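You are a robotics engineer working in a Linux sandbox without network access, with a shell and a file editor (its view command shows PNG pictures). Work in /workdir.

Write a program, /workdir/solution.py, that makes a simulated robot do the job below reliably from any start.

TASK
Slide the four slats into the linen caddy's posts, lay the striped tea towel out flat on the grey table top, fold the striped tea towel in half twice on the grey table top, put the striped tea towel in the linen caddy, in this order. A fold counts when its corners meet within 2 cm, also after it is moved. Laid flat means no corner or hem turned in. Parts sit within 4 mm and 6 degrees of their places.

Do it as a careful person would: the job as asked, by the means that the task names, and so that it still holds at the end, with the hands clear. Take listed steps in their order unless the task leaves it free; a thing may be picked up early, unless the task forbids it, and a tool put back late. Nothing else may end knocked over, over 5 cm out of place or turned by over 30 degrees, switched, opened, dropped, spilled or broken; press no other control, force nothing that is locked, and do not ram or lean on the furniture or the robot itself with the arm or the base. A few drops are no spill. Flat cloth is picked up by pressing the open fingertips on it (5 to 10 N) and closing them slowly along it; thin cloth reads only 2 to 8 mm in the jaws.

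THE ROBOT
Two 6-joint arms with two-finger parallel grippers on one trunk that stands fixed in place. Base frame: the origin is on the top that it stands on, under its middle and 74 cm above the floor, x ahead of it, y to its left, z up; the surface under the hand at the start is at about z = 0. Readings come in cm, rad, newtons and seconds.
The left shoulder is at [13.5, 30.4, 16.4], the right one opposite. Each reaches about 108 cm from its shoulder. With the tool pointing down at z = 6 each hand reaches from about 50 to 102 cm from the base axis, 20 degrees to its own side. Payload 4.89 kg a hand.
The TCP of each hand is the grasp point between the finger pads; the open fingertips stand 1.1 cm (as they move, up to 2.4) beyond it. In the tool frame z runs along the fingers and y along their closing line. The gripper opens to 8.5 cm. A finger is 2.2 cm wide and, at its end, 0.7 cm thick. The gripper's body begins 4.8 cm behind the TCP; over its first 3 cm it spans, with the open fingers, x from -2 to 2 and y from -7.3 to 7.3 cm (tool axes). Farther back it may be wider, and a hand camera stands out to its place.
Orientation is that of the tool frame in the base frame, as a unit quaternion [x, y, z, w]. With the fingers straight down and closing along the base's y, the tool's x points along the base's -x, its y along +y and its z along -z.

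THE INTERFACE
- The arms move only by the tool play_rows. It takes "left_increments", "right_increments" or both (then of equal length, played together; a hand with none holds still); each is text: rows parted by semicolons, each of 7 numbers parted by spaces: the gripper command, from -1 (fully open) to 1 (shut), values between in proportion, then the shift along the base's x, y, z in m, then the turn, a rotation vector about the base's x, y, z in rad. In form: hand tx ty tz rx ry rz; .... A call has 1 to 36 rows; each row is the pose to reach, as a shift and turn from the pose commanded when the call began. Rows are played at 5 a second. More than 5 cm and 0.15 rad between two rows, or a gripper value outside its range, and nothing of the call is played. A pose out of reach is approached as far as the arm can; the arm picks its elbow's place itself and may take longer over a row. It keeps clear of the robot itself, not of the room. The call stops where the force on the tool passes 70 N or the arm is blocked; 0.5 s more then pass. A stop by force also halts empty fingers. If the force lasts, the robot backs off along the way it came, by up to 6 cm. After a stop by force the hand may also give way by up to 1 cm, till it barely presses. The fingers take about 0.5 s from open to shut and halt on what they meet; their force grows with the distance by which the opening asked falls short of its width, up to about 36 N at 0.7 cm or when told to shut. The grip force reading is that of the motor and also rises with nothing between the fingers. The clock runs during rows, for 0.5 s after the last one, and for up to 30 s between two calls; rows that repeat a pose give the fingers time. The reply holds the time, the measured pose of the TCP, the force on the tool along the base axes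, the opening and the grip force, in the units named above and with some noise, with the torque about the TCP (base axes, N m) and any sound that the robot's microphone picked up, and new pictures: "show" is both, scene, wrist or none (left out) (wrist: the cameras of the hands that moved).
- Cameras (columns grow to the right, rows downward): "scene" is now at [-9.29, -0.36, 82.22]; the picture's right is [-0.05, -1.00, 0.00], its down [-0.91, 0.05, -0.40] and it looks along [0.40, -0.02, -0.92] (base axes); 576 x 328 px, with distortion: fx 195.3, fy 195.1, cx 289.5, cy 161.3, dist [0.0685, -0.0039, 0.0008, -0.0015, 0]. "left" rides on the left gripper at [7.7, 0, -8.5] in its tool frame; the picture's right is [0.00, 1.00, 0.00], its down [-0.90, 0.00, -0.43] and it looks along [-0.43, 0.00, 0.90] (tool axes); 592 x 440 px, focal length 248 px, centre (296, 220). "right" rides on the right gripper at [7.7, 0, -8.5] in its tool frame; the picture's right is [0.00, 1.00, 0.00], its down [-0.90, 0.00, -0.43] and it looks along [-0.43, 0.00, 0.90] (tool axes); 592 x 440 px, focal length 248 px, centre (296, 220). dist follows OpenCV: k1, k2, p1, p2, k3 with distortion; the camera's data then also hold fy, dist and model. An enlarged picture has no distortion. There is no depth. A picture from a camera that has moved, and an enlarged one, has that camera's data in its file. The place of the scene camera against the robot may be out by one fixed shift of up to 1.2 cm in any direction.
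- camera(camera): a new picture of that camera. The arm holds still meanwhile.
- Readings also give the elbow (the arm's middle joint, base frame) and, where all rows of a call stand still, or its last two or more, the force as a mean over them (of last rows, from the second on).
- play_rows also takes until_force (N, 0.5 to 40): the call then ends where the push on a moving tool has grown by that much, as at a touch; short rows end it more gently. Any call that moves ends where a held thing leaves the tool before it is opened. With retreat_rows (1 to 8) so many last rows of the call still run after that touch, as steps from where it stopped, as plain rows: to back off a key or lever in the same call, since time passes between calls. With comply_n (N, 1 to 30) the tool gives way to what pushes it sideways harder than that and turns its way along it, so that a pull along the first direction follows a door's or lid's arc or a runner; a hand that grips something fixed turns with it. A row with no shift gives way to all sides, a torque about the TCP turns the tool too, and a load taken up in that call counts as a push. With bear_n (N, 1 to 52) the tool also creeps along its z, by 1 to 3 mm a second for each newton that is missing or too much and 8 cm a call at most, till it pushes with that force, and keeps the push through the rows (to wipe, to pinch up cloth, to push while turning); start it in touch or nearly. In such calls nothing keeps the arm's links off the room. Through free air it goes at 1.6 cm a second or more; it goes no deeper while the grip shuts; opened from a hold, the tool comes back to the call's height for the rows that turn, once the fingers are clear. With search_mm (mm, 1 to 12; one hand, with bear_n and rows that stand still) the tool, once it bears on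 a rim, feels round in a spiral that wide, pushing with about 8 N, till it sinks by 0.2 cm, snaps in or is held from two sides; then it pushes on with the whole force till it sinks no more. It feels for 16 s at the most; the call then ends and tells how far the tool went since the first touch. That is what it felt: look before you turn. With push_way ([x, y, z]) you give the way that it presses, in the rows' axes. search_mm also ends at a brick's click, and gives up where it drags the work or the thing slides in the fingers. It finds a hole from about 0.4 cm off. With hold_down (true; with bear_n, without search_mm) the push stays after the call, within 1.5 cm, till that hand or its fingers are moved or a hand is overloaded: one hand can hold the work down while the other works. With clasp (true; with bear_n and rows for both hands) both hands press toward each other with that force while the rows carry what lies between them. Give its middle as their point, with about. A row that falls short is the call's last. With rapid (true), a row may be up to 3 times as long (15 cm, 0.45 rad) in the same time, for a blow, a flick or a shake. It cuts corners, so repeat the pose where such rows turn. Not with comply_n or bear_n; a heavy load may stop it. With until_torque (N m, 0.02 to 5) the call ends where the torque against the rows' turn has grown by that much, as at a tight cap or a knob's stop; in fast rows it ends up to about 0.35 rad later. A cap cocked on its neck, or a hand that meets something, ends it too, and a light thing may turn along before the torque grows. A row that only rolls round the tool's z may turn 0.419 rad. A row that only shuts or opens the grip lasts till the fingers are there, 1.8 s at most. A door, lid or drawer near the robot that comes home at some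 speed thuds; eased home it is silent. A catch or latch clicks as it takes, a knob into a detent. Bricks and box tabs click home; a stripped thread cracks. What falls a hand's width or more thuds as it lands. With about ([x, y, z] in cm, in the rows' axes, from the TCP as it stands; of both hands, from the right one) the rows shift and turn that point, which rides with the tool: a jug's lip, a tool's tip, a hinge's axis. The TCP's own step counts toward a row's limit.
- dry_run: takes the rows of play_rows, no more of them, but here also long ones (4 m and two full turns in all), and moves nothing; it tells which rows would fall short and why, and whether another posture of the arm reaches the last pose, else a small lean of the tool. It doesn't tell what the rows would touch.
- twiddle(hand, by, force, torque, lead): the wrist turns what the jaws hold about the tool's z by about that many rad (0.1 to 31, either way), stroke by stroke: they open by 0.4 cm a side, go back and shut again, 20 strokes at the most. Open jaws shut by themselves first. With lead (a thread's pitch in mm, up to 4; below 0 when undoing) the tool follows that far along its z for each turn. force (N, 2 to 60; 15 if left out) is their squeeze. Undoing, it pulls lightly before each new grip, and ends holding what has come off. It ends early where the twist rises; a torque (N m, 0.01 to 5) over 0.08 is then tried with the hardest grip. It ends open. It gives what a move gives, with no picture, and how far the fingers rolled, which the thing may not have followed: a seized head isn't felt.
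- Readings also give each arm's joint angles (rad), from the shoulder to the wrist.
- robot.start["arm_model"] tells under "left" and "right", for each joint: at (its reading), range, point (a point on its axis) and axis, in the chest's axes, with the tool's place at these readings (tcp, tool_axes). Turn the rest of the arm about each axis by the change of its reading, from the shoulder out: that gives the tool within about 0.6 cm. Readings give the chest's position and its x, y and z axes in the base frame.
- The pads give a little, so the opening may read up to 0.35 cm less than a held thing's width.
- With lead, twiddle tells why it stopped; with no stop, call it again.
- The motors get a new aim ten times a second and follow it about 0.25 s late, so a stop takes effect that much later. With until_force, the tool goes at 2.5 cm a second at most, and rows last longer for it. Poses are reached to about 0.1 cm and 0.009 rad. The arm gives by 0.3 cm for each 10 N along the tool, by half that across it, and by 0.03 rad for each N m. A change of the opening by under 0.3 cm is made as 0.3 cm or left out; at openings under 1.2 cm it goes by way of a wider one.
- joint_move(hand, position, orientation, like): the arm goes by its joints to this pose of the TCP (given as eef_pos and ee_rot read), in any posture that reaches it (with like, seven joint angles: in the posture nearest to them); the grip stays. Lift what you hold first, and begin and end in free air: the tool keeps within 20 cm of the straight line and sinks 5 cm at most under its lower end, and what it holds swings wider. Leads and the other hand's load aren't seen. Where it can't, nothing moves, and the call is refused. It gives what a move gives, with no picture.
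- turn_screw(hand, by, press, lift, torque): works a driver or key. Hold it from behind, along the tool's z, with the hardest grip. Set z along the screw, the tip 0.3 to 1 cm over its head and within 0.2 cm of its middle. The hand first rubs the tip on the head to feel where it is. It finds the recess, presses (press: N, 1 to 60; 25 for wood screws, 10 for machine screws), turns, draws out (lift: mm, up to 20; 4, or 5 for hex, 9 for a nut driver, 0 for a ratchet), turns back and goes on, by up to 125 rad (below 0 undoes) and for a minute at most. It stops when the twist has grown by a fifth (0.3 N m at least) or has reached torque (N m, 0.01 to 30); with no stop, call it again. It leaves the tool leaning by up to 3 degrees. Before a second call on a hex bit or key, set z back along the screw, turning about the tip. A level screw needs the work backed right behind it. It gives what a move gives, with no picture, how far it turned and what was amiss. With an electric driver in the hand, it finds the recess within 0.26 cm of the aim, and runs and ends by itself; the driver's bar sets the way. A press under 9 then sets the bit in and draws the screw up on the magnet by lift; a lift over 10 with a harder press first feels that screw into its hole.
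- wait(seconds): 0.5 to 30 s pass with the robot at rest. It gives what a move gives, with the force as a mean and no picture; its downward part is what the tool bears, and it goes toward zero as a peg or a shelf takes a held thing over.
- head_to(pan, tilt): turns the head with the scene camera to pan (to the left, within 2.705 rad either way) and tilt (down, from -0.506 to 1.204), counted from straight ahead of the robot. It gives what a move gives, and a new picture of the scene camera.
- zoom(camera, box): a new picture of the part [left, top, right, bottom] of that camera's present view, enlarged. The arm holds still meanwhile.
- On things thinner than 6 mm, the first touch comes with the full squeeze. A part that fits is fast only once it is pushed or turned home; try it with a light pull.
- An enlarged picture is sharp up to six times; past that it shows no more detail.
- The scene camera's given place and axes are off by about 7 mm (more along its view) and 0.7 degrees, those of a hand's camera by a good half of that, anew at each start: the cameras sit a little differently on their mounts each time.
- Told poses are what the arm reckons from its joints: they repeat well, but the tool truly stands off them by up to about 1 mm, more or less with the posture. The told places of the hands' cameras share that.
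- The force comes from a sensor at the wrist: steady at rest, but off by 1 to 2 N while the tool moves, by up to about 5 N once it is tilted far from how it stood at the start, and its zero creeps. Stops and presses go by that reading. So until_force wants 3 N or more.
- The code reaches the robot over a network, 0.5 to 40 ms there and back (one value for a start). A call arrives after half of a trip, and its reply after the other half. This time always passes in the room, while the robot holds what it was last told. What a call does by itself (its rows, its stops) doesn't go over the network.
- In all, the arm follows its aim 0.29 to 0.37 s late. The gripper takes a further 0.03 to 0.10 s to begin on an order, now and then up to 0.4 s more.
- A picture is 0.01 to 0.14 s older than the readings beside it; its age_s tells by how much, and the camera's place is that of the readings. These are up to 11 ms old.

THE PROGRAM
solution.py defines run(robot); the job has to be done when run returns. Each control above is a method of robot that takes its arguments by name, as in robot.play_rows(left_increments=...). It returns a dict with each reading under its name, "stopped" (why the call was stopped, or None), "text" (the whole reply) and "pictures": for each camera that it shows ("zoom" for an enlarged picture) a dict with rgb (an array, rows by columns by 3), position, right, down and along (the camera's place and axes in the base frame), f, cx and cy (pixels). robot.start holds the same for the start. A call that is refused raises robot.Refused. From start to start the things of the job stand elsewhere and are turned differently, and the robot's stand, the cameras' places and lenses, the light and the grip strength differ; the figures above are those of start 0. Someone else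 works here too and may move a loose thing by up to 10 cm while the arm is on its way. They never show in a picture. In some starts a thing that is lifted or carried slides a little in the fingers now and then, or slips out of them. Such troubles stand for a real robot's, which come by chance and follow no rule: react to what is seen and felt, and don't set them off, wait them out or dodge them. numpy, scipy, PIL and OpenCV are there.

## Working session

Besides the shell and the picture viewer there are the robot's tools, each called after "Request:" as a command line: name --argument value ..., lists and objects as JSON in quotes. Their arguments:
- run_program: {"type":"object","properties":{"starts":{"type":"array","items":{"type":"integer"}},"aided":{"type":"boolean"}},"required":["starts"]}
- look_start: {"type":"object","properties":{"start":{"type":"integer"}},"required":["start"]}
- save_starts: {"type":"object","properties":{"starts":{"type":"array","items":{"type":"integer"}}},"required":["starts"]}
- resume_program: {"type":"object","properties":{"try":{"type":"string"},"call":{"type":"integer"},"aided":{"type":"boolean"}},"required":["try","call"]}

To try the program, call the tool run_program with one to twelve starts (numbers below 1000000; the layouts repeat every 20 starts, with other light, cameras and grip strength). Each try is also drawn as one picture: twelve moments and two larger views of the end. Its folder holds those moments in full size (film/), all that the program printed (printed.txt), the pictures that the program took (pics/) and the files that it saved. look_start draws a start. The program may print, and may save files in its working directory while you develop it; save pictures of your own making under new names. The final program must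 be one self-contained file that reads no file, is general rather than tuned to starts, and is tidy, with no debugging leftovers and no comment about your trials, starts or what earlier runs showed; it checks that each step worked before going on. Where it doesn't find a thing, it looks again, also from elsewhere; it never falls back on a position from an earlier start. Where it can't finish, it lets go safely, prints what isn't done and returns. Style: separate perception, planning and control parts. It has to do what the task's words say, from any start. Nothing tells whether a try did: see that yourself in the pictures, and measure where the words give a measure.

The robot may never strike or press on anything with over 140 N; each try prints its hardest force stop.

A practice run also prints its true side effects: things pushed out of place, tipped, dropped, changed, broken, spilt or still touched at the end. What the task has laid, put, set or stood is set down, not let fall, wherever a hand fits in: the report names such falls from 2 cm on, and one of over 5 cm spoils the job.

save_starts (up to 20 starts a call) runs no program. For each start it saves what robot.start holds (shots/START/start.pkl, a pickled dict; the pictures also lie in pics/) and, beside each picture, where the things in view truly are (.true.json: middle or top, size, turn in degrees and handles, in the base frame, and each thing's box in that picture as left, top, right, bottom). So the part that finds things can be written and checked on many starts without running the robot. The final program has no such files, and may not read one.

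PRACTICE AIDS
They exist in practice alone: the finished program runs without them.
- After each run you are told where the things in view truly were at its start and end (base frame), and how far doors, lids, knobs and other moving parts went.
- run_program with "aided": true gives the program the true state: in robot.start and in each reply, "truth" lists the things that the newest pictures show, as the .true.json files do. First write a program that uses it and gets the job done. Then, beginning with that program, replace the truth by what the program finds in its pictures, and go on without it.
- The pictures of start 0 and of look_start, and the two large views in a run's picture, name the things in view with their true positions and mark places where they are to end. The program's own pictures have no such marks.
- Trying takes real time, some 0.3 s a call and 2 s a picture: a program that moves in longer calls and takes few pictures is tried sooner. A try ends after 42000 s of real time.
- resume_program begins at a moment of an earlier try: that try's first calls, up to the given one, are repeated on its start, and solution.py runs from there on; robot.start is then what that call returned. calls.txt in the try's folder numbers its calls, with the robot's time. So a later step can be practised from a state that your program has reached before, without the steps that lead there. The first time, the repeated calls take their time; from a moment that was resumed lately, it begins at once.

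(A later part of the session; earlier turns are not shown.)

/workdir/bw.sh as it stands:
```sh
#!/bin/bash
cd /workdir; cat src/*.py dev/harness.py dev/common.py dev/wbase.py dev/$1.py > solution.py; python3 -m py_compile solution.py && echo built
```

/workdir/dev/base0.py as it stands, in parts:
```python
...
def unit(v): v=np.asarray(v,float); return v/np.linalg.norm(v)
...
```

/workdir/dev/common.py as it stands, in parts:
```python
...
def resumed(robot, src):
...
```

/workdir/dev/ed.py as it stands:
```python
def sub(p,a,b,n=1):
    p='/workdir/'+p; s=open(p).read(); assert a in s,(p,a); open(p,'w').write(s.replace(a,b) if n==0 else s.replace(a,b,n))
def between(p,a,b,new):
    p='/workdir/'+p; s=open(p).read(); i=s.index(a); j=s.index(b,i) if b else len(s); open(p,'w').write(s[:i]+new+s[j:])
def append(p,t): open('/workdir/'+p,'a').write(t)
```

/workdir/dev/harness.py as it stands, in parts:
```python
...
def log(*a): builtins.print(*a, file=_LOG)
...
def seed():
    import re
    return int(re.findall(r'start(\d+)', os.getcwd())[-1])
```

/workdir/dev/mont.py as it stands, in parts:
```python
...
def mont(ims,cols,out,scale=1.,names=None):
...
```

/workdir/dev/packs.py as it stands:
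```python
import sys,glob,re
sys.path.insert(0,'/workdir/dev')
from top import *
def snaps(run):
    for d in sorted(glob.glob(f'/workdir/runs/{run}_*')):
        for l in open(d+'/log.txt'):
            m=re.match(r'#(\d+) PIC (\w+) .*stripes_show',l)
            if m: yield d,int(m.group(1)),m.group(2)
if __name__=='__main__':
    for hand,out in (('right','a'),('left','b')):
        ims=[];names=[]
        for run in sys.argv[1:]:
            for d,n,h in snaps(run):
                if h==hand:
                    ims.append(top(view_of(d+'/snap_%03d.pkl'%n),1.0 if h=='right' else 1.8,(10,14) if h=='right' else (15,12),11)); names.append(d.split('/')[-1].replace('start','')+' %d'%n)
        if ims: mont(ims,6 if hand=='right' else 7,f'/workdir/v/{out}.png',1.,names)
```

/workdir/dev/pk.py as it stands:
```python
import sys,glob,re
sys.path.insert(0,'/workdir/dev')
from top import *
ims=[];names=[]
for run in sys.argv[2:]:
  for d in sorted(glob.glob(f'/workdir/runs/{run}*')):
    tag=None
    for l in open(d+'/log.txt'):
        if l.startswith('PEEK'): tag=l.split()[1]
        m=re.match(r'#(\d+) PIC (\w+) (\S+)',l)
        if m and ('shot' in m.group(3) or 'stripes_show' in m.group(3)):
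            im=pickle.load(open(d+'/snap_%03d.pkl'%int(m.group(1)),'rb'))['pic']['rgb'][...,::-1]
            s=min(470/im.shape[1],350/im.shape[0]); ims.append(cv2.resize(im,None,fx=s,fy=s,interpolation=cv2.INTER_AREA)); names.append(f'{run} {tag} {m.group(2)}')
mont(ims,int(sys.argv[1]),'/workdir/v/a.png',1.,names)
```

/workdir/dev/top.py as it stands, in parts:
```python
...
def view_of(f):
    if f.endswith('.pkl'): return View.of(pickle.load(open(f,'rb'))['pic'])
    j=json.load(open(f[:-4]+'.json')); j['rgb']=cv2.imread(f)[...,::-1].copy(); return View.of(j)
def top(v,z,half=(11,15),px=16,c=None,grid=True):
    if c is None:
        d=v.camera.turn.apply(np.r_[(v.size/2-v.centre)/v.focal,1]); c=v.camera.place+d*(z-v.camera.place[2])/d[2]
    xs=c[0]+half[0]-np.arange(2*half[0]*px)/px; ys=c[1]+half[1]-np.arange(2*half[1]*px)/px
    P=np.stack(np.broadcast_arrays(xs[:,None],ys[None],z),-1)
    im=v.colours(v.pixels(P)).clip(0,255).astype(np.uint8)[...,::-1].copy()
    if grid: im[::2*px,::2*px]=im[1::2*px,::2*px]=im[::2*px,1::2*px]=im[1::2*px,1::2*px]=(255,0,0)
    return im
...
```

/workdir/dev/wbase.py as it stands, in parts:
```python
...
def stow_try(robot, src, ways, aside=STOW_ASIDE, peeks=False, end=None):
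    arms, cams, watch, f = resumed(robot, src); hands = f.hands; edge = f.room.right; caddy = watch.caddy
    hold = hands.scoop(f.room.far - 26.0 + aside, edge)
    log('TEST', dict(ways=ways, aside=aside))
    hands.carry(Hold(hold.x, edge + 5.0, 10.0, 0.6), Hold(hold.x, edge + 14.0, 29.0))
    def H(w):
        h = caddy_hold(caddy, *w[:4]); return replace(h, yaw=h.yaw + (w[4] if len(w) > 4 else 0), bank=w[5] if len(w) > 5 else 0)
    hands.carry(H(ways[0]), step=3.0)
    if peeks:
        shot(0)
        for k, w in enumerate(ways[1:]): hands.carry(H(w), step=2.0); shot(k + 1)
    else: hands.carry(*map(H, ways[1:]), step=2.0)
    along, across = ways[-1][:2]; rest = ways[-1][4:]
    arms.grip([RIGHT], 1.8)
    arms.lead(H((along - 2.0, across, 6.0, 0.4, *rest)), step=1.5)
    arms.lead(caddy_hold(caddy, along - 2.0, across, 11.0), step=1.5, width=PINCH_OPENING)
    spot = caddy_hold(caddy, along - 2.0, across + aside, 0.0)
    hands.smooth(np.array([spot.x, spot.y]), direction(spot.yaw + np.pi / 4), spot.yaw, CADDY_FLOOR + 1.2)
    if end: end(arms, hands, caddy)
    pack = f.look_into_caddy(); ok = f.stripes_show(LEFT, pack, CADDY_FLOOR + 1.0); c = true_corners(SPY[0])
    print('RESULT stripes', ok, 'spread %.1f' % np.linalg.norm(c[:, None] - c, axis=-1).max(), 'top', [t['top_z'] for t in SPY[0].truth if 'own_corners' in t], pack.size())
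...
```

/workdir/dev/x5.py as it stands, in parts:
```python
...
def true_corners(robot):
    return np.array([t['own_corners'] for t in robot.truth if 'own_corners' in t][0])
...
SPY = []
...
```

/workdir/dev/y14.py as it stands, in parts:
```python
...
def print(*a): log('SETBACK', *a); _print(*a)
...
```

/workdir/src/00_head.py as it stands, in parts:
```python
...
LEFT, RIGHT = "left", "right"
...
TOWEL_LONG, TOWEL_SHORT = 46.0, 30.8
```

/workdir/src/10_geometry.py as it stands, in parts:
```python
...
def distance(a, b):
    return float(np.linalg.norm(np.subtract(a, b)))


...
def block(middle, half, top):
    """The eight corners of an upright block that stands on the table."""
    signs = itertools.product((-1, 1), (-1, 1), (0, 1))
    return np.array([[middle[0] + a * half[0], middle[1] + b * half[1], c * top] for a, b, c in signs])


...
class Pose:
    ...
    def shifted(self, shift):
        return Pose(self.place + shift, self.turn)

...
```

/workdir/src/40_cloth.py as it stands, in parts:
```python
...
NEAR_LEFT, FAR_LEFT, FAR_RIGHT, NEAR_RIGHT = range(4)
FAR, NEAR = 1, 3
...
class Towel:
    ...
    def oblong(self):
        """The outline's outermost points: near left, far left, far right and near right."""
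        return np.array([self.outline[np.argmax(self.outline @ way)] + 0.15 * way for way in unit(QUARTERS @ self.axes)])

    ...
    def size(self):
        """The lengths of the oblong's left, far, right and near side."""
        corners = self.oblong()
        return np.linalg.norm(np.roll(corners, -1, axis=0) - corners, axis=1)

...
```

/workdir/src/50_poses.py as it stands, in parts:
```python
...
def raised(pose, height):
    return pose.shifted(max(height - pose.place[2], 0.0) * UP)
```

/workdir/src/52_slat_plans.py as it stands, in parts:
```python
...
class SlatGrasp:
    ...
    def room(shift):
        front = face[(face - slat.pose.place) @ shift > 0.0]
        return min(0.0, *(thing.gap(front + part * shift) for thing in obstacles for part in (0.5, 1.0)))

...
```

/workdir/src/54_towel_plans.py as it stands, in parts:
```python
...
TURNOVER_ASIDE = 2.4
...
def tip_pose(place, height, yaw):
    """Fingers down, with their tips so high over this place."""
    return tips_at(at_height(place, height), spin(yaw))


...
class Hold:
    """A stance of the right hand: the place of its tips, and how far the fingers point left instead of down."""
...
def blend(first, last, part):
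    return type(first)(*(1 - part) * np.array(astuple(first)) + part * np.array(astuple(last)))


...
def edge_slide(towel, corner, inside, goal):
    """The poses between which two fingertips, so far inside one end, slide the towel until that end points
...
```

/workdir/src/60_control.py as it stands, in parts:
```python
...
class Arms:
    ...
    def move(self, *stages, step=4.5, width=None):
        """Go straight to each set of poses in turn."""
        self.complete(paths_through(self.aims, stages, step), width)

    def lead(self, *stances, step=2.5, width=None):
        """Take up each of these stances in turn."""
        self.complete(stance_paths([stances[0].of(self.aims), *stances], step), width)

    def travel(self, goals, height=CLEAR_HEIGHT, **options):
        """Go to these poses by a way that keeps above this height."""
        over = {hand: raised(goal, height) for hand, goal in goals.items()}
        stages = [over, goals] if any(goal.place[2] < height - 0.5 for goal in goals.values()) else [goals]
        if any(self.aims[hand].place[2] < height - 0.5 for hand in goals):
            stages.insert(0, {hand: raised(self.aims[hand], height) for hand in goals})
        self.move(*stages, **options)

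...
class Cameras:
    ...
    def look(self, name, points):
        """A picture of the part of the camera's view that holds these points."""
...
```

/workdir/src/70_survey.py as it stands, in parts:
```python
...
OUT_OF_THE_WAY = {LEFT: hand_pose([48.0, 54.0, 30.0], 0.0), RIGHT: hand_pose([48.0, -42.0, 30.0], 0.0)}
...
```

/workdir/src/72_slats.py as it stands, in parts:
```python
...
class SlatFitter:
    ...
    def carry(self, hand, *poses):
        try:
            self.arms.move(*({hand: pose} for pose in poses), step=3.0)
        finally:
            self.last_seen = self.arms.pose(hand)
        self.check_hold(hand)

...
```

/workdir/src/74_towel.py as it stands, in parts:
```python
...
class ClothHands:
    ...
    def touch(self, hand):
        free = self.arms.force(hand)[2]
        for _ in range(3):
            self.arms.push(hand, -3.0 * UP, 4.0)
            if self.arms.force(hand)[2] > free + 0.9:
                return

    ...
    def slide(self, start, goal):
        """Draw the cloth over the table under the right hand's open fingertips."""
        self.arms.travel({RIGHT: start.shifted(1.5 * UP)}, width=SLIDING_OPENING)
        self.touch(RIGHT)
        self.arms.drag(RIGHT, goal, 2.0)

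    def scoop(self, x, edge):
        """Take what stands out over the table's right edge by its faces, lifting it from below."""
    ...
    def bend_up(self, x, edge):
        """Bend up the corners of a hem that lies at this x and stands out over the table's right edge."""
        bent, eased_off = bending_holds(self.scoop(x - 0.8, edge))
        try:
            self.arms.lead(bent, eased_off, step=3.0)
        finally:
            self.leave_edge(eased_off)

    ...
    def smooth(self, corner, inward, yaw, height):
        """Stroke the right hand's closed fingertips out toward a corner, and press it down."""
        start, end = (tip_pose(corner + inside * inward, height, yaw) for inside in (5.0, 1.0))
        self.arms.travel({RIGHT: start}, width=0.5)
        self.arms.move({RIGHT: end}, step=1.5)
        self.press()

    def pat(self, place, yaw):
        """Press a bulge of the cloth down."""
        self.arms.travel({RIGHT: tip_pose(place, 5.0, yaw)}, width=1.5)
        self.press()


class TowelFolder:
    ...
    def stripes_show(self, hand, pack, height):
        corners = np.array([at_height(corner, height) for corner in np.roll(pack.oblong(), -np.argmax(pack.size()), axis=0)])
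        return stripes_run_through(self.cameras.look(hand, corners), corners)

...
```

View /workdir/v/b.png

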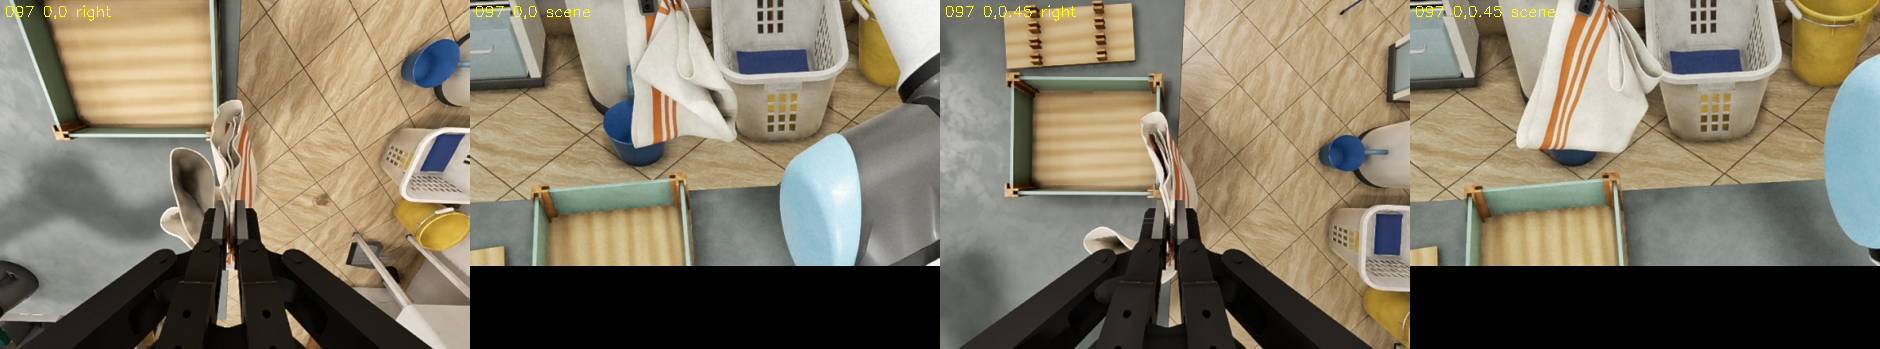

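View /workdir/v/a.png

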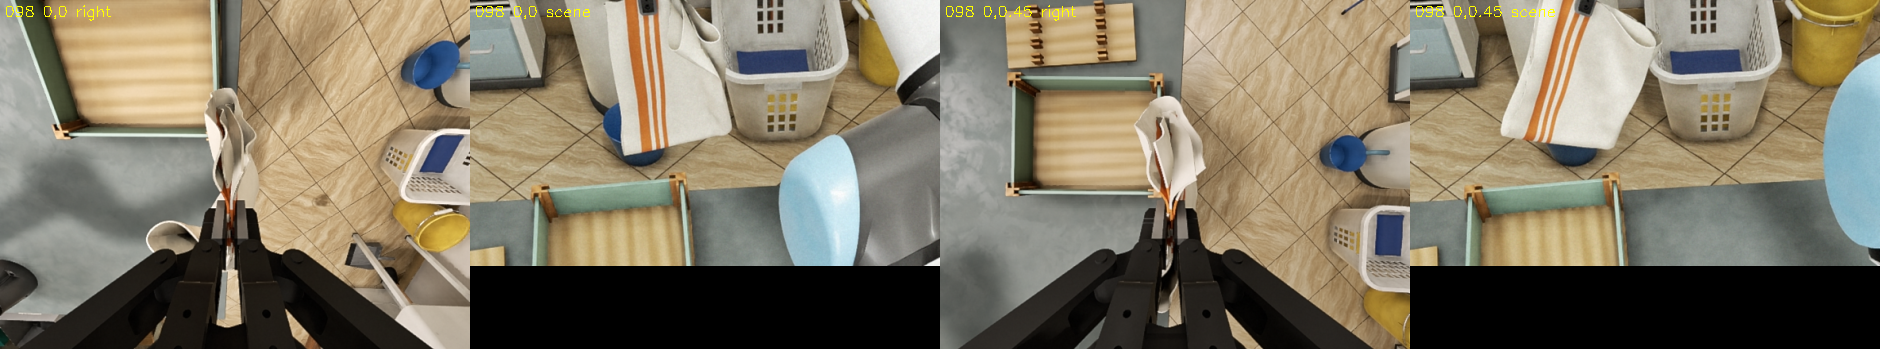

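```bash
cd /workdir; python3 - <<'E'
import sys; sys.path.insert(0,'dev')
from ed import *
sub('dev/wbase.py',"Hold(hold.x, edge + 5.0, 10.0, 0.6), Hold(hold.x, edge + 14.0, 29.0))","Hold(hold.x, edge + 5.0, 10.0, 0.6, 0.0, B / 2), Hold(hold.x, edge + 14.0, 29.0, 0.0, 0.0, B))")
sub('dev/wbase.py',"    hold = hands.scoop","    B = ways[0][5] if len(ways[0]) > 5 else 0.0\n    hold = hands.scoop")
E
cat > dev/w3.py <<'E'
V = {
 99: (2.9, [(16, -2.4, 29, .25, 0, .55), (15, -2.4, 16, .3, 0, .5), (3, 2, 8, .5, .25, .2), (-4, 5, 5.2, .5, .2, 0), (-8, 4.8, 3.4, .4, 0, 0)]),
 100: (4.5, [(16, -2.4, 29, .25, 0, .45), (15, -2.4, 16, .3, 0, .4), (3, 1.2, 8, .5, .2, .15), (-4, 3.7, 5.2, .5, .15, 0), (-8, 3.2, 3.4, .4, 0, 0)]),
 101: (2.9, [(17, -6, 29, .25, 0, .55), (16.5, -6, 9.5, .3, 0, .4), (11, -1, 8.0, .5, .2, .2), (4, 3, 6.5, .5, .2, 0), (-4, 6, 4.5, .5, .1, 0), (-8, 4.8, 3.4, .4, 0, 0)]),
 102: (5.3, [(16, -2.4, 29, .25, 0, .35), (15, -2.4, 16, .3, 0, .3), (3, 1.2, 8, .5, .1, .1), (-4, 3.4, 5.2, .5, .1, 0), (-8, 2.4, 3.4, .4, 0, 0)]),
}
def go(robot):
    stow_try(robot, '088', V[N][1], V[N][0])
E
./bw.sh w3; cat > dev/pz.py <<'E'
import sys
sys.path.insert(0,'/workdir/dev')
from packs import *
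ims=[];names=[]
for run in sys.argv[2:]:
    for d,n,h in snaps(run):
        ims.append(top(view_of(d+'/snap_%03d.pkl'%n),1.0 if h=='right' else 1.8,(10,14) if h=='right' else (15,12),13)); names.append(d.split('/')[-1].replace('start','')+' %d'%n)
mont(ims,int(sys.argv[1]),'/workdir/v/a.png',1.,names)
E
```

```text
built
```

Request:
resume_program --try "088_start224" --call 267 --aided true

```text
start 224: the program ran to its end; ended at 539 s after 22 calls; force stops 0; side effects: none; picture: runs/099_start224/film.png
truly, at the start (base frame, cm): linen caddy middle [54.1, 16.8, 3.2], turned 93.0 degrees; long green slat middle [47.8, 34.2, 3.3], turned -173.0 degrees; short green slat middle [47.4, 37.6, 3.3], turned -173.0 degrees; short green slat middle [47.0, 41.0, 3.3], turned -173.0 degrees; long green slat middle [46.6, 44.3, 3.3], turned -173.0 degrees; striped tea towel middle [49.3, -17.4, 2.1], its own corners [[37.4, -19.8, 0.1], [40.9, -10.3, 0.1], [46.0, -10.1, 0.1], [58.1, -24.0, 0.1]], 21% lying open; grey table top top [32.0, -1.0, 0.0], turned 90.0 degrees; linen caddy top [54.1, 16.8, 0.8], turned 93.0 degrees; slat rack middle [47.2, 39.3, 1.1], turned 97.0 degrees
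truly, at the end (base frame, cm): linen caddy middle [54.1, 16.8, 3.2], turned 93.0 degrees; long green slat middle [54.8, 5.8, 3.3], turned -177.0 degrees; short green slat middle [68.1, 17.3, 3.3], turned -87.0 degrees; short green slat middle [40.2, 16.2, 3.3], turned -88.0 degrees; long green slat middle [53.6, 27.8, 3.3], turned -178.0 degrees; striped tea towel middle [54.5, 18.0, 1.4], its own corners [[42.0, 22.5, 1.2], [42.6, 23.1, 1.6], [42.4, 23.7, 1.1], [42.8, 23.8, 1.2]], 26% lying open; grey table top top [32.0, -1.0, 0.0], turned 90.0 degrees; linen caddy top [54.1, 16.8, 0.8], turned 93.0 degrees; slat rack middle [47.2, 39.3, 1.1], turned 97.0 degrees
RESULT stripes True spread 1.5 top [5.5] [22.83 15.07 22.34 14.91]
```

Request:
resume_program --try "088_start224" --call 267 --aided true

```text
start 224: the program ran to its end; ended at 539 s after 22 calls; force stops 0; side effects: none; picture: runs/100_start224/film.png
truly, at the start (base frame, cm): linen caddy middle [54.1, 16.8, 3.2], turned 93.0 degrees; long green slat middle [47.8, 34.2, 3.3], turned -173.0 degrees; short green slat middle [47.4, 37.6, 3.3], turned -173.0 degrees; short green slat middle [47.0, 41.0, 3.3], turned -173.0 degrees; long green slat middle [46.6, 44.3, 3.3], turned -173.0 degrees; striped tea towel middle [49.3, -17.4, 2.1], its own corners [[37.4, -19.8, 0.1], [40.9, -10.3, 0.1], [46.0, -10.1, 0.1], [58.1, -24.0, 0.1]], 21% lying open; grey table top top [32.0, -1.0, 0.0], turned 90.0 degrees; linen caddy top [54.1, 16.8, 0.8], turned 93.0 degrees; slat rack middle [47.2, 39.3, 1.1], turned 97.0 degrees
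truly, at the end (base frame, cm): linen caddy middle [54.1, 16.8, 3.2], turned 93.0 degrees; long green slat middle [54.8, 5.8, 3.3], turned -177.0 degrees; short green slat middle [68.1, 17.3, 3.3], turned -87.0 degrees; short green slat middle [40.2, 16.2, 3.3], turned -88.0 degrees; long green slat middle [53.6, 27.8, 3.3], turned -178.0 degrees; striped tea towel middle [54.4, 17.8, 1.4], its own corners [[41.9, 22.5, 1.2], [42.5, 23.0, 1.6], [42.4, 23.6, 1.1], [42.8, 23.8, 1.1]], 26% lying open; grey table top top [32.0, -1.0, 0.0], turned 90.0 degrees; linen caddy top [54.1, 16.8, 0.8], turned 93.0 degrees; slat rack middle [47.2, 39.3, 1.1], turned 97.0 degrees
RESULT stripes True spread 1.6 top [5.0] [22.62 15.71 22.09 14.98]
```

Request:
resume_program --try "088_start224" --call 267 --aided true

```text
start 224: the program ran to its end; ended at 541 s after 23 calls; force stops 0; side effects: none; picture: runs/101_start224/film.png
truly, at the start (base frame, cm): linen caddy middle [54.1, 16.8, 3.2], turned 93.0 degrees; long green slat middle [47.8, 34.2, 3.3], turned -173.0 degrees; short green slat middle [47.4, 37.6, 3.3], turned -173.0 degrees; short green slat middle [47.0, 41.0, 3.3], turned -173.0 degrees; long green slat middle [46.6, 44.3, 3.3], turned -173.0 degrees; striped tea towel middle [49.3, -17.4, 2.1], its own corners [[37.4, -19.8, 0.1], [40.9, -10.3, 0.1], [46.0, -10.1, 0.1], [58.1, -24.0, 0.1]], 21% lying open; grey table top top [32.0, -1.0, 0.0], turned 90.0 degrees; linen caddy top [54.1, 16.8, 0.8], turned 93.0 degrees; slat rack middle [47.2, 39.3, 1.1], turned 97.0 degrees
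truly, at the end (base frame, cm): linen caddy middle [54.1, 16.8, 3.2], turned 93.0 degrees; long green slat middle [54.8, 5.8, 3.3], turned -177.0 degrees; short green slat middle [68.1, 17.3, 3.3], turned -87.0 degrees; short green slat middle [40.2, 16.2, 3.3], turned -88.0 degrees; long green slat middle [53.6, 27.8, 3.3], turned -178.0 degrees; striped tea towel middle [54.5, 18.0, 1.4], its own corners [[42.0, 22.6, 1.2], [42.5, 23.2, 1.6], [42.5, 23.7, 1.0], [42.8, 23.8, 1.2]], 26% lying open; grey table top top [32.0, -1.0, 0.0], turned 90.0 degrees; linen caddy top [54.1, 16.8, 0.8], turned 93.0 degrees; slat rack middle [47.2, 39.3, 1.1], turned 97.0 degrees
RESULT stripes True spread 1.4 top [5.1] [22.42 15.39 22.07 15.08]
```

Request:
resume_program --try "088_start224" --call 267 --aided true

```text
start 224: the program ran to its end; ended at 539 s after 22 calls; force stops 0; side effects: none; picture: runs/102_start224/film.png
truly, at the start (base frame, cm): linen caddy middle [54.1, 16.8, 3.2], turned 93.0 degrees; long green slat middle [47.8, 34.2, 3.3], turned -173.0 degrees; short green slat middle [47.4, 37.6, 3.3], turned -173.0 degrees; short green slat middle [47.0, 41.0, 3.3], turned -173.0 degrees; long green slat middle [46.6, 44.3, 3.3], turned -173.0 degrees; striped tea towel middle [49.3, -17.4, 2.1], its own corners [[37.4, -19.8, 0.1], [40.9, -10.3, 0.1], [46.0, -10.1, 0.1], [58.1, -24.0, 0.1]], 21% lying open; grey table top top [32.0, -1.0, 0.0], turned 90.0 degrees; linen caddy top [54.1, 16.8, 0.8], turned 93.0 degrees; slat rack middle [47.2, 39.3, 1.1], turned 97.0 degrees
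truly, at the end (base frame, cm): linen caddy middle [54.1, 16.8, 3.2], turned 93.0 degrees; long green slat middle [54.8, 5.8, 3.3], turned -177.0 degrees; short green slat middle [68.1, 17.3, 3.3], turned -87.0 degrees; short green slat middle [40.2, 16.2, 3.3], turned -88.0 degrees; long green slat middle [53.6, 27.8, 3.3], turned -178.0 degrees; striped tea towel middle [54.3, 17.6, 1.4], its own corners [[41.9, 22.5, 1.2], [42.5, 22.9, 1.5], [42.5, 23.5, 1.1], [42.9, 23.8, 1.2]], 26% lying open; grey table top top [32.0, -1.0, 0.0], turned 90.0 degrees; linen caddy top [54.1, 16.8, 0.8], turned 93.0 degrees; slat rack middle [47.2, 39.3, 1.1], turned 97.0 degrees
RESULT stripes True spread 1.6 top [5.0] [22.4  15.82 22.05 15.36]
```

```bash
cd /workdir; python3 dev/pz.py 5 096 099 100 101 102
```

```text
(no output)
```

View /workdir/v/a.png

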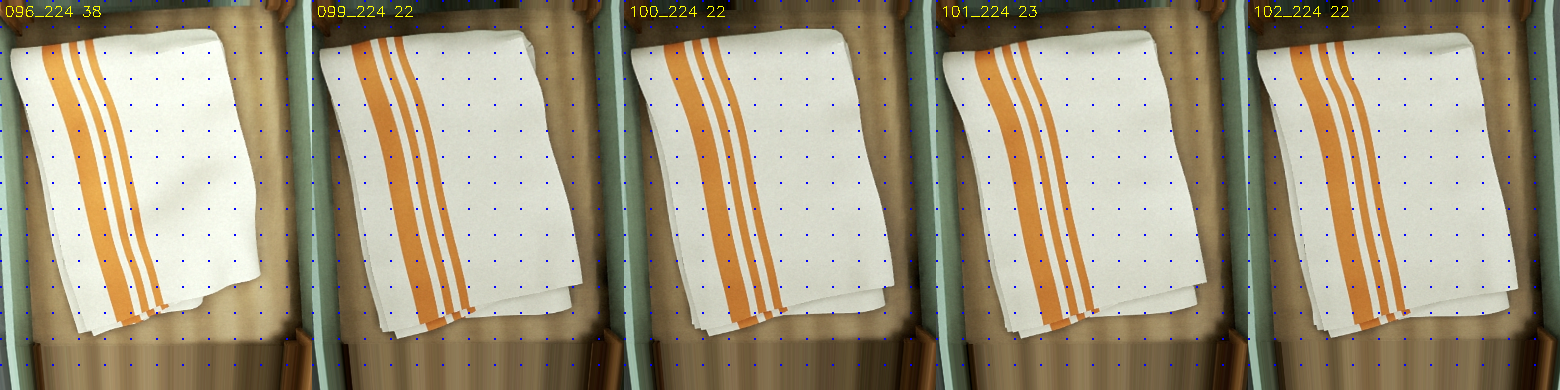

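```bash
cd /workdir; cat >> dev/wbase.py <<'E'
import re, ast
def logged_strip(robot, src):
    """the strip as it is now"""
def side_shot(tag, cams=('scene',)):
    s, c = SPY[0], SPY[1]; log('PEEK', tag); y = SPY[2]
    for cam in cams:
        if cam == 'scene': c.look('scene', np.r_[block(y + [-9, -15], (11, 21), 0), block(y + [-9, -15], (6, 12), 12)])
        else: s.camera(camera=cam)
ARCH = [(0.04, 0.7, 4.0, 0.84, 0.12, -0.31), (0.16, 3.2, 7.5, 0.0, 0.45, -0.45), (0.35, 7.0, 12.4, -0.3, 0.57, -0.43),
        (0.59, 9.0, 13.6, -0.64, 0.56, -0.28), (0.81, 8.6, 9.4, -0.97, 0.46, -0.14),
        (0.94, 4.0, 5.2, -1.05, 0.19, -0.05), (0.97, 0.0, 3.2, -1.05, 0.0, 0.0)]
def fold_try(robot, src, arch=ARCH, peeks=(), aside=TURNOVER_ASIDE, first=None, after=None, held=False, offset=(0.3, 0.9)):
    arms, cams, watch, f = resumed(robot, src); hands = f.hands; edge = f.room.right
    strip = f.look()
    if first: first(arms, hands, strip); strip = f.look()
    overhang = 2.0 + np.clip(strip.size()[FAR] - TOWEL_LONG, 0.4, 1.4)
    hands.slide(*edge_slide(strip, FAR_RIGHT, 5.3, (strip.oblong()[FAR_LEFT][0], edge - overhang)))
    corners = f.look().oblong()
    hands.bend_up(corners[FAR_RIGHT][0], edge)
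    hold = hands.scoop(corners[FAR_RIGHT][0] - aside, edge)
    log('STATE', repr(dict(corners=corners.tolist(), hold=[float(v) for v in astuple(hold)], depth=float(hold.y - (edge - overhang)), n=SPY[0].n)))
    turn_try(arms, hands, f, corners, hold, hold.y - (edge - overhang), arch, peeks, aside, after, offset)
def held_try(robot, src, arch=ARCH, peeks=(), after=None, offset=(0.3, 0.9), aside=TURNOVER_ASIDE, **k):
    arms, cams, watch, f = resumed(robot, src); arms.widths[RIGHT] = 0.0
    st = [ast.literal_eval(l[6:]) for l in open('/workdir/runs/%s_start%d/log.txt' % (src, seed())) if l.startswith('STATE')][0]
    turn_try(arms, f.hands, f, np.array(st['corners']), Hold(*st['hold']), st['depth'], arch, peeks, aside, after, offset, **k)
def turn_try(arms, hands, f, corners, hold, depth, arch, peeks, aside, after, offset, step=2.2):
    SPY.append(corners[FAR_LEFT])
    laid = Hold(corners[FAR_LEFT][0] - aside + offset[0], corners[FAR_LEFT][1] - depth + offset[1], 1.6, -1.05)
    holds = [Hold(blend(hold, laid, a[0]).x - a[1], blend(hold, laid, a[0]).y, *a[2:]) for a in arch] + [laid]
    log('TEST', dict(arch=arch)); k = 0
    for p in list(peeks) + [len(holds) - 1]:
        hands.carry(*holds[k:p + 1], step=step); k = p + 1
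        if peeks: side_shot(p, ('scene', 'right'))
    arms.lead(replace(laid, z=laid.z + 0.6), width=1.4)
    arms.lead(replace(laid, y=laid.y + depth + 2.0, z=laid.z + 0.6), step=1.0)
    arms.lead(replace(laid, y=laid.y + depth + 3.0, z=10.0, tilt=-0.5), step=4.0)
    hands.smooth(corners[FAR_LEFT], unit([-1.0, -1.0]), -np.pi / 4, 1.2)
    hands.pat(corners[NEAR_LEFT] + [1.8, 2.0 - TOWEL_LONG / 2], -np.pi / 4)
    def result():
        pack = f.look([RIGHT]); ok = f.stripes_show(RIGHT, pack, 1.0); c = true_corners(SPY[0])
        print('RESULT stripes', ok, 'spread %.1f' % np.linalg.norm(c[:, None] - c, axis=-1).max(), 'top', [t['top_z'] for t in SPY[0].truth if 'own_corners' in t], pack.size()); return pack
    pack = result()
    if after: after(arms, hands, pack, corners); result()
E
cat > dev/w4.py <<'E'
def go(robot):
    fold_try(robot, '088', peeks=(1, 2, 3, 4, 5, 6))
E
./bw.sh w4
```

```text
built
```

Request:
resume_program --try "088_start217" --call 299 --aided true

```text
start 217: the program ran to its end; ended at 687 s after 60 calls; force stops 0; side effects: none; picture: runs/103_start217/film.png
truly, at the start (base frame, cm): linen caddy middle [45.5, 7.5, 3.2], turned 90.0 degrees; long green slat middle [43.5, 23.1, 3.3], turned 179.0 degrees; short green slat middle [43.6, 26.5, 3.3], turned 179.0 degrees; short green slat middle [43.6, 29.9, 3.3], turned 179.0 degrees; long green slat middle [43.6, 33.3, 3.3], turned 179.0 degrees; striped tea towel middle [44.3, -27.4, 2.1], its own corners [[32.4, -29.8, 0.1], [35.9, -20.3, 0.1], [41.0, -20.1, 0.1], [53.1, -34.0, 0.1]], 21% lying open; grey table top top [27.0, -11.0, 0.0], turned 90.0 degrees; linen caddy top [45.5, 7.5, 0.8], turned 90.0 degrees; slat rack middle [43.6, 28.2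, 1.1], turned 89.0 degrees
truly, at the end (base frame, cm): linen caddy middle [45.5, 7.5, 3.2], turned 90.0 degrees; long green slat middle [45.5, -3.6, 3.3], turned -180.0 degrees; short green slat middle [59.5, 7.4, 3.3], turned 90.0 degrees; short green slat middle [31.5, 7.4, 3.3], turned 90.0 degrees; long green slat middle [45.5, 18.4, 3.3], turned -180.0 degrees; striped tea towel middle [56.5, -37.8, 0.7], its own corners [[63.9, -26.5, 0.8], [63.7, -26.7, 0.5], [64.4, -27.2, 0.3], [64.2, -27.4, 0.1]], 25% lying open; grey table top top [27.0, -11.0, 0.0], turned 90.0 degrees; linen caddy top [45.5, 7.5, 0.8], turned 90.0 degrees; slat rack middle [43.6, 28.1, 1.1], turned 89.0 degrees
RESULT stripes True spread 1.2 top [3.7] [14.88 23.02 16.08 22.82]
```

```bash
cd /workdir; python3 dev/pk.py 4 103; grep STATE runs/103*/log.txt
```

```text
STATE {'corners': [[49.207651980176905, -25.74645064682095], [64.4312191487915, -26.929290679706938], [64.66625908491893, -70.21574635045316], [48.49746738935625, -70.25045385589442]], 'hold': [62.266259084918936, -71.07499999999999, 0.3, 1.3, 0.0, 0.0], 'depth': 2.0500000000000114, 'n': 24}
```

View /workdir/v/a.png

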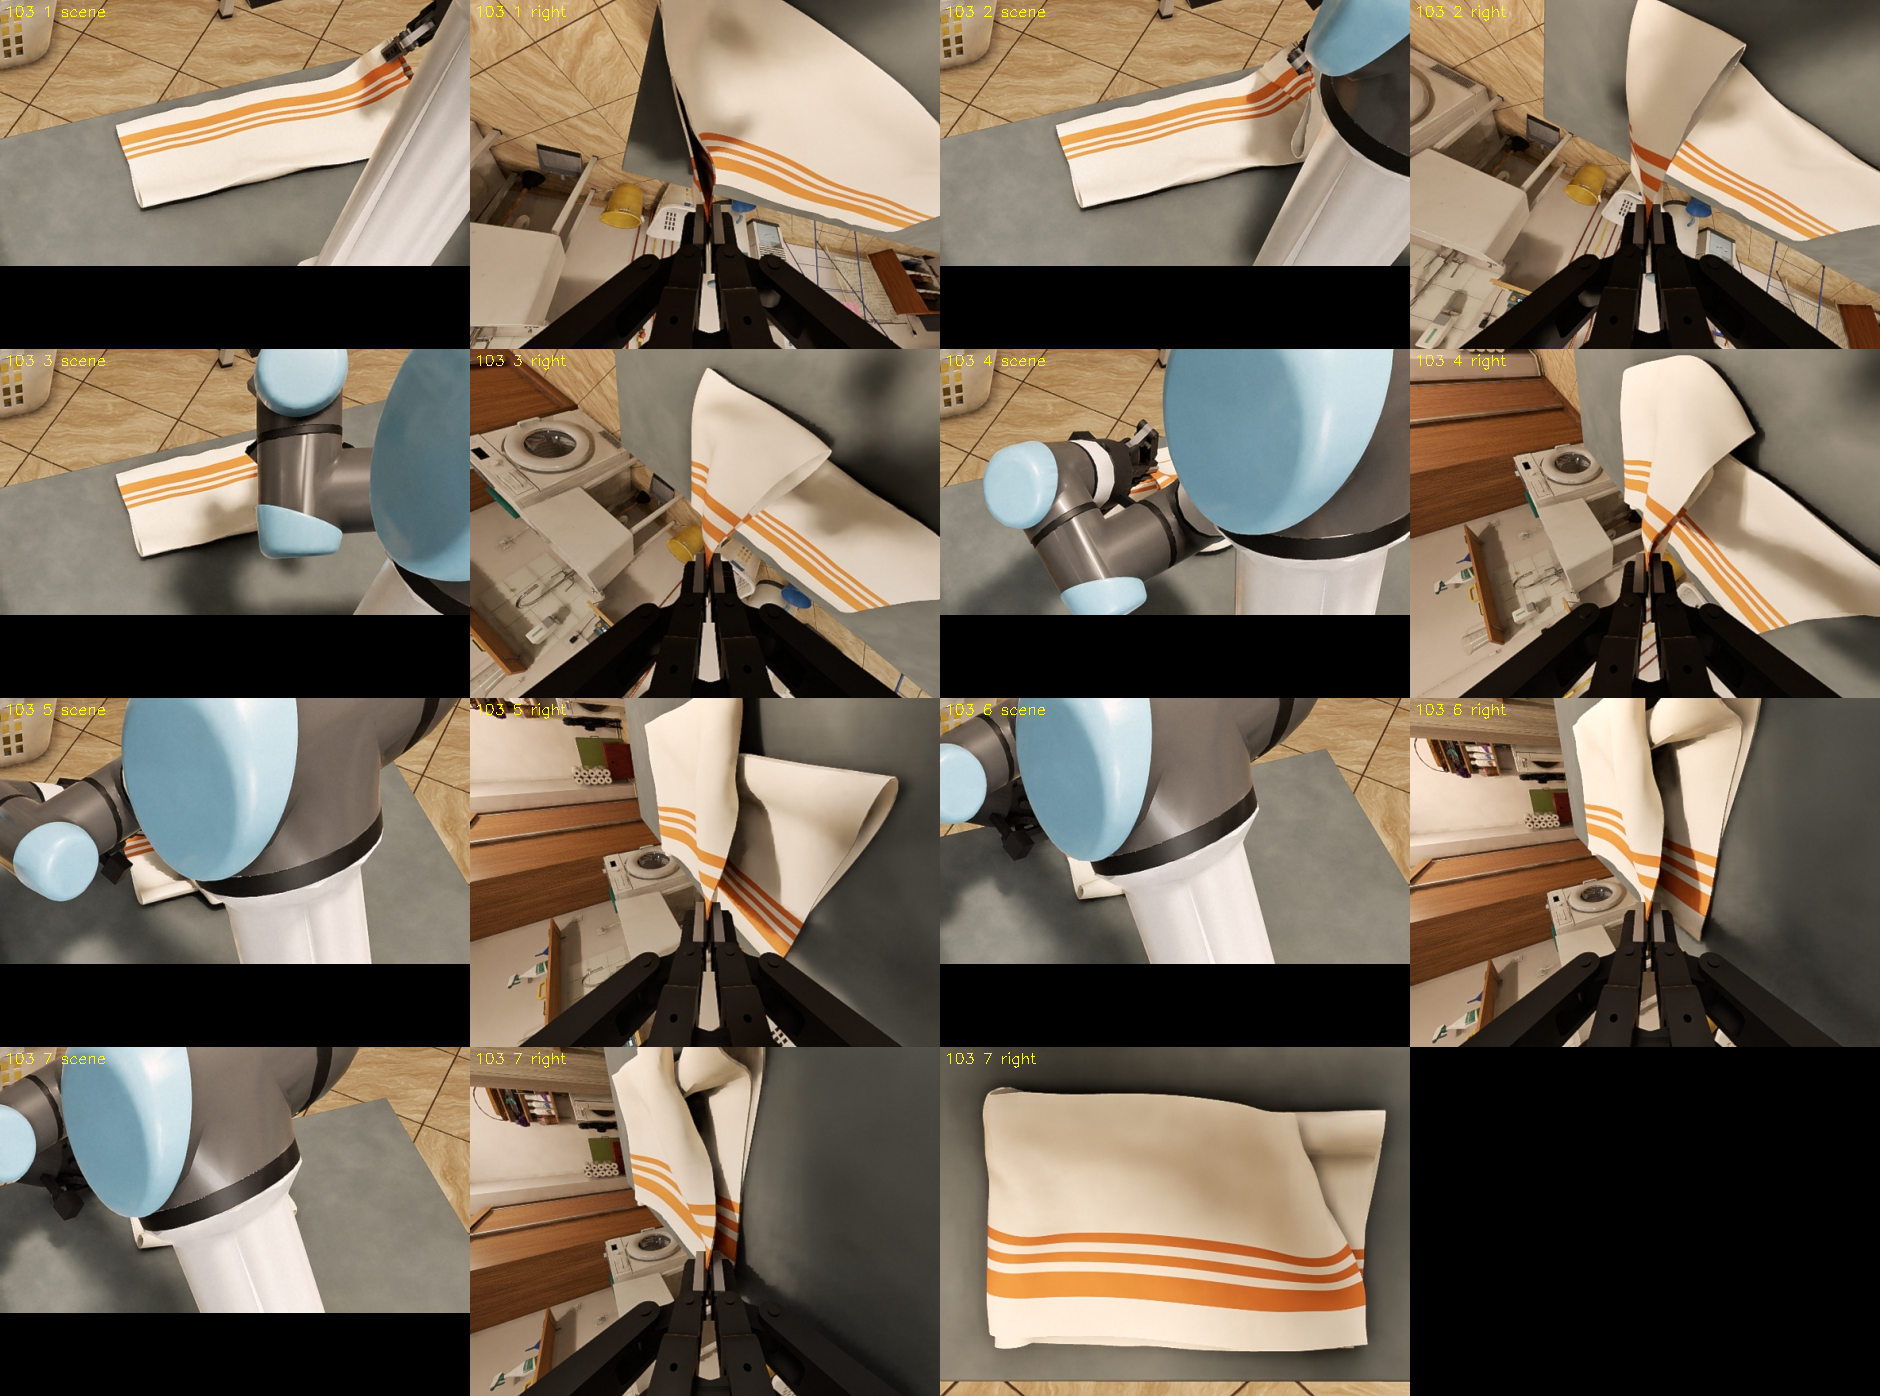

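```bash
cd /workdir; cat > dev/w5.py <<'E'
HEAD = ARCH[:3]
LATE = HEAD + [(0.62, 9.0, 14.0, -0.64, 0.52, -0.2), (0.89, 8.0, 11.0, -0.97, 0.33, 0.1), (1.0, 4.5, 6.0, -1.05, 0.1, 0.2), (1.0, 0.0, 3.2, -1.05, 0.0, 0.1)]
OVER = HEAD + [(0.62, 9.0, 14.0, -0.64, 0.52, -0.2), (0.92, 8.0, 11.5, -0.97, 0.33, 0.0), (1.05, 5.0, 7.0, -1.05, 0.1, 0.1), (1.03, 0.0, 3.4, -1.05, 0.0, 0.0)]
def iron(arms, hands, strip):
    c = strip.oblong(); a, b = c[NEAR_LEFT], c[NEAR_RIGHT]; u = unit(b - a); L = distance(a, b)
    for s in (1.5, L / 2 - 2, L / 2 + 2, L - 1.5):
        arms.travel({RIGHT: tip_pose(a + s * u + [0.9, 0], 2.5, 0.0)}, height=5.0, width=0.8); hands.touch(RIGHT)
    side_shot('x', ()) ; arms.move({RIGHT: raised(arms.aims[RIGHT], 13.0)}); arms.travel({RIGHT: OUT_OF_THE_WAY[RIGHT].shifted([-20, -10, 10])})
    SPY[1].look('scene', block((a + b) / 2, (8, 25), 0))
def go(robot):
    if N == 104: fold_try(robot, '088', LATE)
    if N == 105: fold_try(robot, '088', OVER)
    if N == 106: fold_try(robot, '088', LATE, first=iron)
E
sed -i 's/side_shot(.x., ()) ; //' dev/w5.py; ./bw.sh w5; sed -n '298,303p' runs/103_start217/calls.txt
```

```text
built
298 599.3 s wait
299 599.3 s zoom
300 600.3 s wait
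301 600.3 s camera
302 600.3 s camera
303 600.4 s camera
```

Request:
resume_program --try "088_start217" --call 299 --aided true

```text
start 217: the program ran to its end; ended at 684 s after 41 calls; force stops 0; side effects: none; picture: runs/104_start217/film.png
truly, at the start (base frame, cm): linen caddy middle [45.5, 7.5, 3.2], turned 90.0 degrees; long green slat middle [43.5, 23.1, 3.3], turned 179.0 degrees; short green slat middle [43.6, 26.5, 3.3], turned 179.0 degrees; short green slat middle [43.6, 29.9, 3.3], turned 179.0 degrees; long green slat middle [43.6, 33.3, 3.3], turned 179.0 degrees; striped tea towel middle [44.3, -27.4, 2.1], its own corners [[32.4, -29.8, 0.1], [35.9, -20.3, 0.1], [41.0, -20.1, 0.1], [53.1, -34.0, 0.1]], 21% lying open; grey table top top [27.0, -11.0, 0.0], turned 90.0 degrees; linen caddy top [45.5, 7.5, 0.8], turned 90.0 degrees; slat rack middle [43.6, 28.2, 1.1], turned 89.0 degrees
truly, at the end (base frame, cm): linen caddy middle [45.5, 7.5, 3.2], turned 90.0 degrees; long green slat middle [45.5, -3.6, 3.3], turned -180.0 degrees; short green slat middle [59.5, 7.4, 3.3], turned 90.0 degrees; short green slat middle [31.5, 7.4, 3.3], turned 90.0 degrees; long green slat middle [45.5, 18.4, 3.3], turned -180.0 degrees; striped tea towel middle [56.4, -37.2, 0.7], its own corners [[63.5, -25.1, 0.5], [63.2, -25.3, 0.1], [64.1, -27.2, 0.3], [64.0, -27.4, 0.1]], 26% lying open; grey table top top [27.0, -11.0, 0.0], turned 90.0 degrees; linen caddy top [45.5, 7.5, 0.8], turned 90.0 degrees; slat rack middle [43.6, 28.1, 1.1], turned 89.0 degrees
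RESULT stripes True spread 2.4 top [4.1] [15.12 23.04 16.17 22.46]
```

Request:
resume_program --try "088_start217" --call 299 --aided true

```text
start 217: the program ran to its end; ended at 687 s after 43 calls; force stops 0; side effects: none; picture: runs/105_start217/film.png
truly, at the start (base frame, cm): linen caddy middle [45.5, 7.5, 3.2], turned 90.0 degrees; long green slat middle [43.5, 23.1, 3.3], turned 179.0 degrees; short green slat middle [43.6, 26.5, 3.3], turned 179.0 degrees; short green slat middle [43.6, 29.9, 3.3], turned 179.0 degrees; long green slat middle [43.6, 33.3, 3.3], turned 179.0 degrees; striped tea towel middle [44.3, -27.4, 2.1], its own corners [[32.4, -29.8, 0.1], [35.9, -20.3, 0.1], [41.0, -20.1, 0.1], [53.1, -34.0, 0.1]], 21% lying open; grey table top top [27.0, -11.0, 0.0], turned 90.0 degrees; linen caddy top [45.5, 7.5, 0.8], turned 90.0 degrees; slat rack middle [43.6, 28.2, 1.1], turned 89.0 degrees
truly, at the end (base frame, cm): linen caddy middle [45.5, 7.5, 3.2], turned 90.0 degrees; long green slat middle [45.5, -3.6, 3.3], turned -180.0 degrees; short green slat middle [59.5, 7.4, 3.3], turned 90.0 degrees; short green slat middle [31.5, 7.4, 3.3], turned 90.0 degrees; long green slat middle [45.5, 18.4, 3.3], turned -180.0 degrees; striped tea towel middle [55.8, -35.7, 0.6], its own corners [[61.4, -22.1, 0.6], [61.2, -22.5, 0.2], [64.0, -27.1, 0.3], [63.9, -27.3, 0.1]], 28% lying open; grey table top top [27.0, -11.0, 0.0], turned 90.0 degrees; linen caddy top [45.5, 7.5, 0.8], turned 90.0 degrees; slat rack middle [43.6, 28.1, 1.1], turned 89.0 degrees
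RESULT stripes True spread 5.8 top [3.3] [11.97 24.79 16.13 23.06]
```

Request:
resume_program --try "088_start217" --call 299 --aided true

```text
start 217: the program ran to its end; ended at 710 s after 55 calls; force stops 0; side effects: none; picture: runs/106_start217/film.png
truly, at the start (base frame, cm): linen caddy middle [45.5, 7.5, 3.2], turned 90.0 degrees; long green slat middle [43.5, 23.1, 3.3], turned 179.0 degrees; short green slat middle [43.6, 26.5, 3.3], turned 179.0 degrees; short green slat middle [43.6, 29.9, 3.3], turned 179.0 degrees; long green slat middle [43.6, 33.3, 3.3], turned 179.0 degrees; striped tea towel middle [44.3, -27.4, 2.1], its own corners [[32.4, -29.8, 0.1], [35.9, -20.3, 0.1], [41.0, -20.1, 0.1], [53.1, -34.0, 0.1]], 21% lying open; grey table top top [27.0, -11.0, 0.0], turned 90.0 degrees; linen caddy top [45.5, 7.5, 0.8], turned 90.0 degrees; slat rack middle [43.6, 28.2, 1.1], turned 89.0 degrees
truly, at the end (base frame, cm): linen caddy middle [45.5, 7.5, 3.2], turned 90.0 degrees; long green slat middle [45.5, -3.6, 3.3], turned -180.0 degrees; short green slat middle [59.5, 7.4, 3.3], turned 90.0 degrees; short green slat middle [31.5, 7.4, 3.3], turned 90.0 degrees; long green slat middle [45.5, 18.4, 3.3], turned -180.0 degrees; striped tea towel middle [56.5, -37.4, 0.6], its own corners [[63.7, -25.5, 0.5], [63.2, -25.4, 0.1], [64.2, -27.4, 0.3], [64.2, -27.5, 0.1]], 26% lying open; grey table top top [27.0, -11.0, 0.0], turned 90.0 degrees; linen caddy top [45.5, 7.5, 0.8], turned 90.0 degrees; slat rack middle [43.6, 28.1, 1.1], turned 89.0 degrees
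RESULT stripes True spread 2.3 top [3.5] [15.44 22.98 16.46 22.46]
```

```bash
cd /workdir; sed -i 's/,13)); names/,int(__import__("os").environ.get("PX",13)))); names/' dev/pz.py; PX=17 python3 dev/pz.py 4 103 104 105 106; grep "PIC" runs/106*/log.txt | cut -c1-200
```

```text
#2 PIC left go/fold_try/resumed/begin/prepared ([[64.0, -59.7, 0.1], [64.3, -59.3, 0.7], [64.3, -13.8, 0.2], [64.1, -13.9, 0.1]], 0.52, 1.8)
#3 PIC right go/fold_try/resumed/begin/prepared ([[64.0, -59.7, 0.1], [64.3, -59.3, 0.7], [64.3, -13.8, 0.2], [64.1, -13.9, 0.1]], 0.52, 1.8)
#4 PIC scene go/fold_try/resumed/begin/prepared ([[64.0, -59.7, 0.1], [64.3, -59.3, 0.7], [64.3, -13.8, 0.2], [64.1, -13.9, 0.1]], 0.52, 1.8)
#7 PIC right go/fold_try/look/look/overview/glance/look ([[64.0, -59.7, 0.1], [64.3, -59.3, 0.7], [64.3, -13.8, 0.2], [64.1, -13.9, 0.1]], 0.52, 1.8)
#18 PIC scene go/fold_try/iron/look ([[63.7, -59.5, 0.1], [63.9, -59.0, 0.7], [63.6, -13.9, 0.3], [63.5, -14.0, 0.1]], 0.51, 1.8)
#21 PIC right go/fold_try/look/look/overview/glance/look ([[63.7, -59.5, 0.1], [63.9, -59.0, 0.7], [63.6, -13.9, 0.3], [63.5, -14.0, 0.1]], 0.51, 1.8)
#27 PIC right go/fold_try/look/look/overview/glance/look ([[63.1, -73.0, -0.6], [63.4, -72.6, 0.2], [64.4, -27.1, 0.3], [64.4, -27.2, 0.1]], 0.52, 1.6)
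#54 PIC right y/turn_try/result/look/look/overview/glance/look ([[63.7, -25.5, 0.5], [63.2, -25.4, 0.1], [64.2, -27.4, 0.3], [64.2, -27.5, 0.1]], 0.26, 3.5)
#55 PIC right go/fold_try/turn_try/result/stripes_show/look ([[63.7, -25.5, 0.5], [63.2, -25.4, 0.1], [64.2, -27.4, 0.3], [64.2, -27.5, 0.1]], 0.26, 3.5)
```

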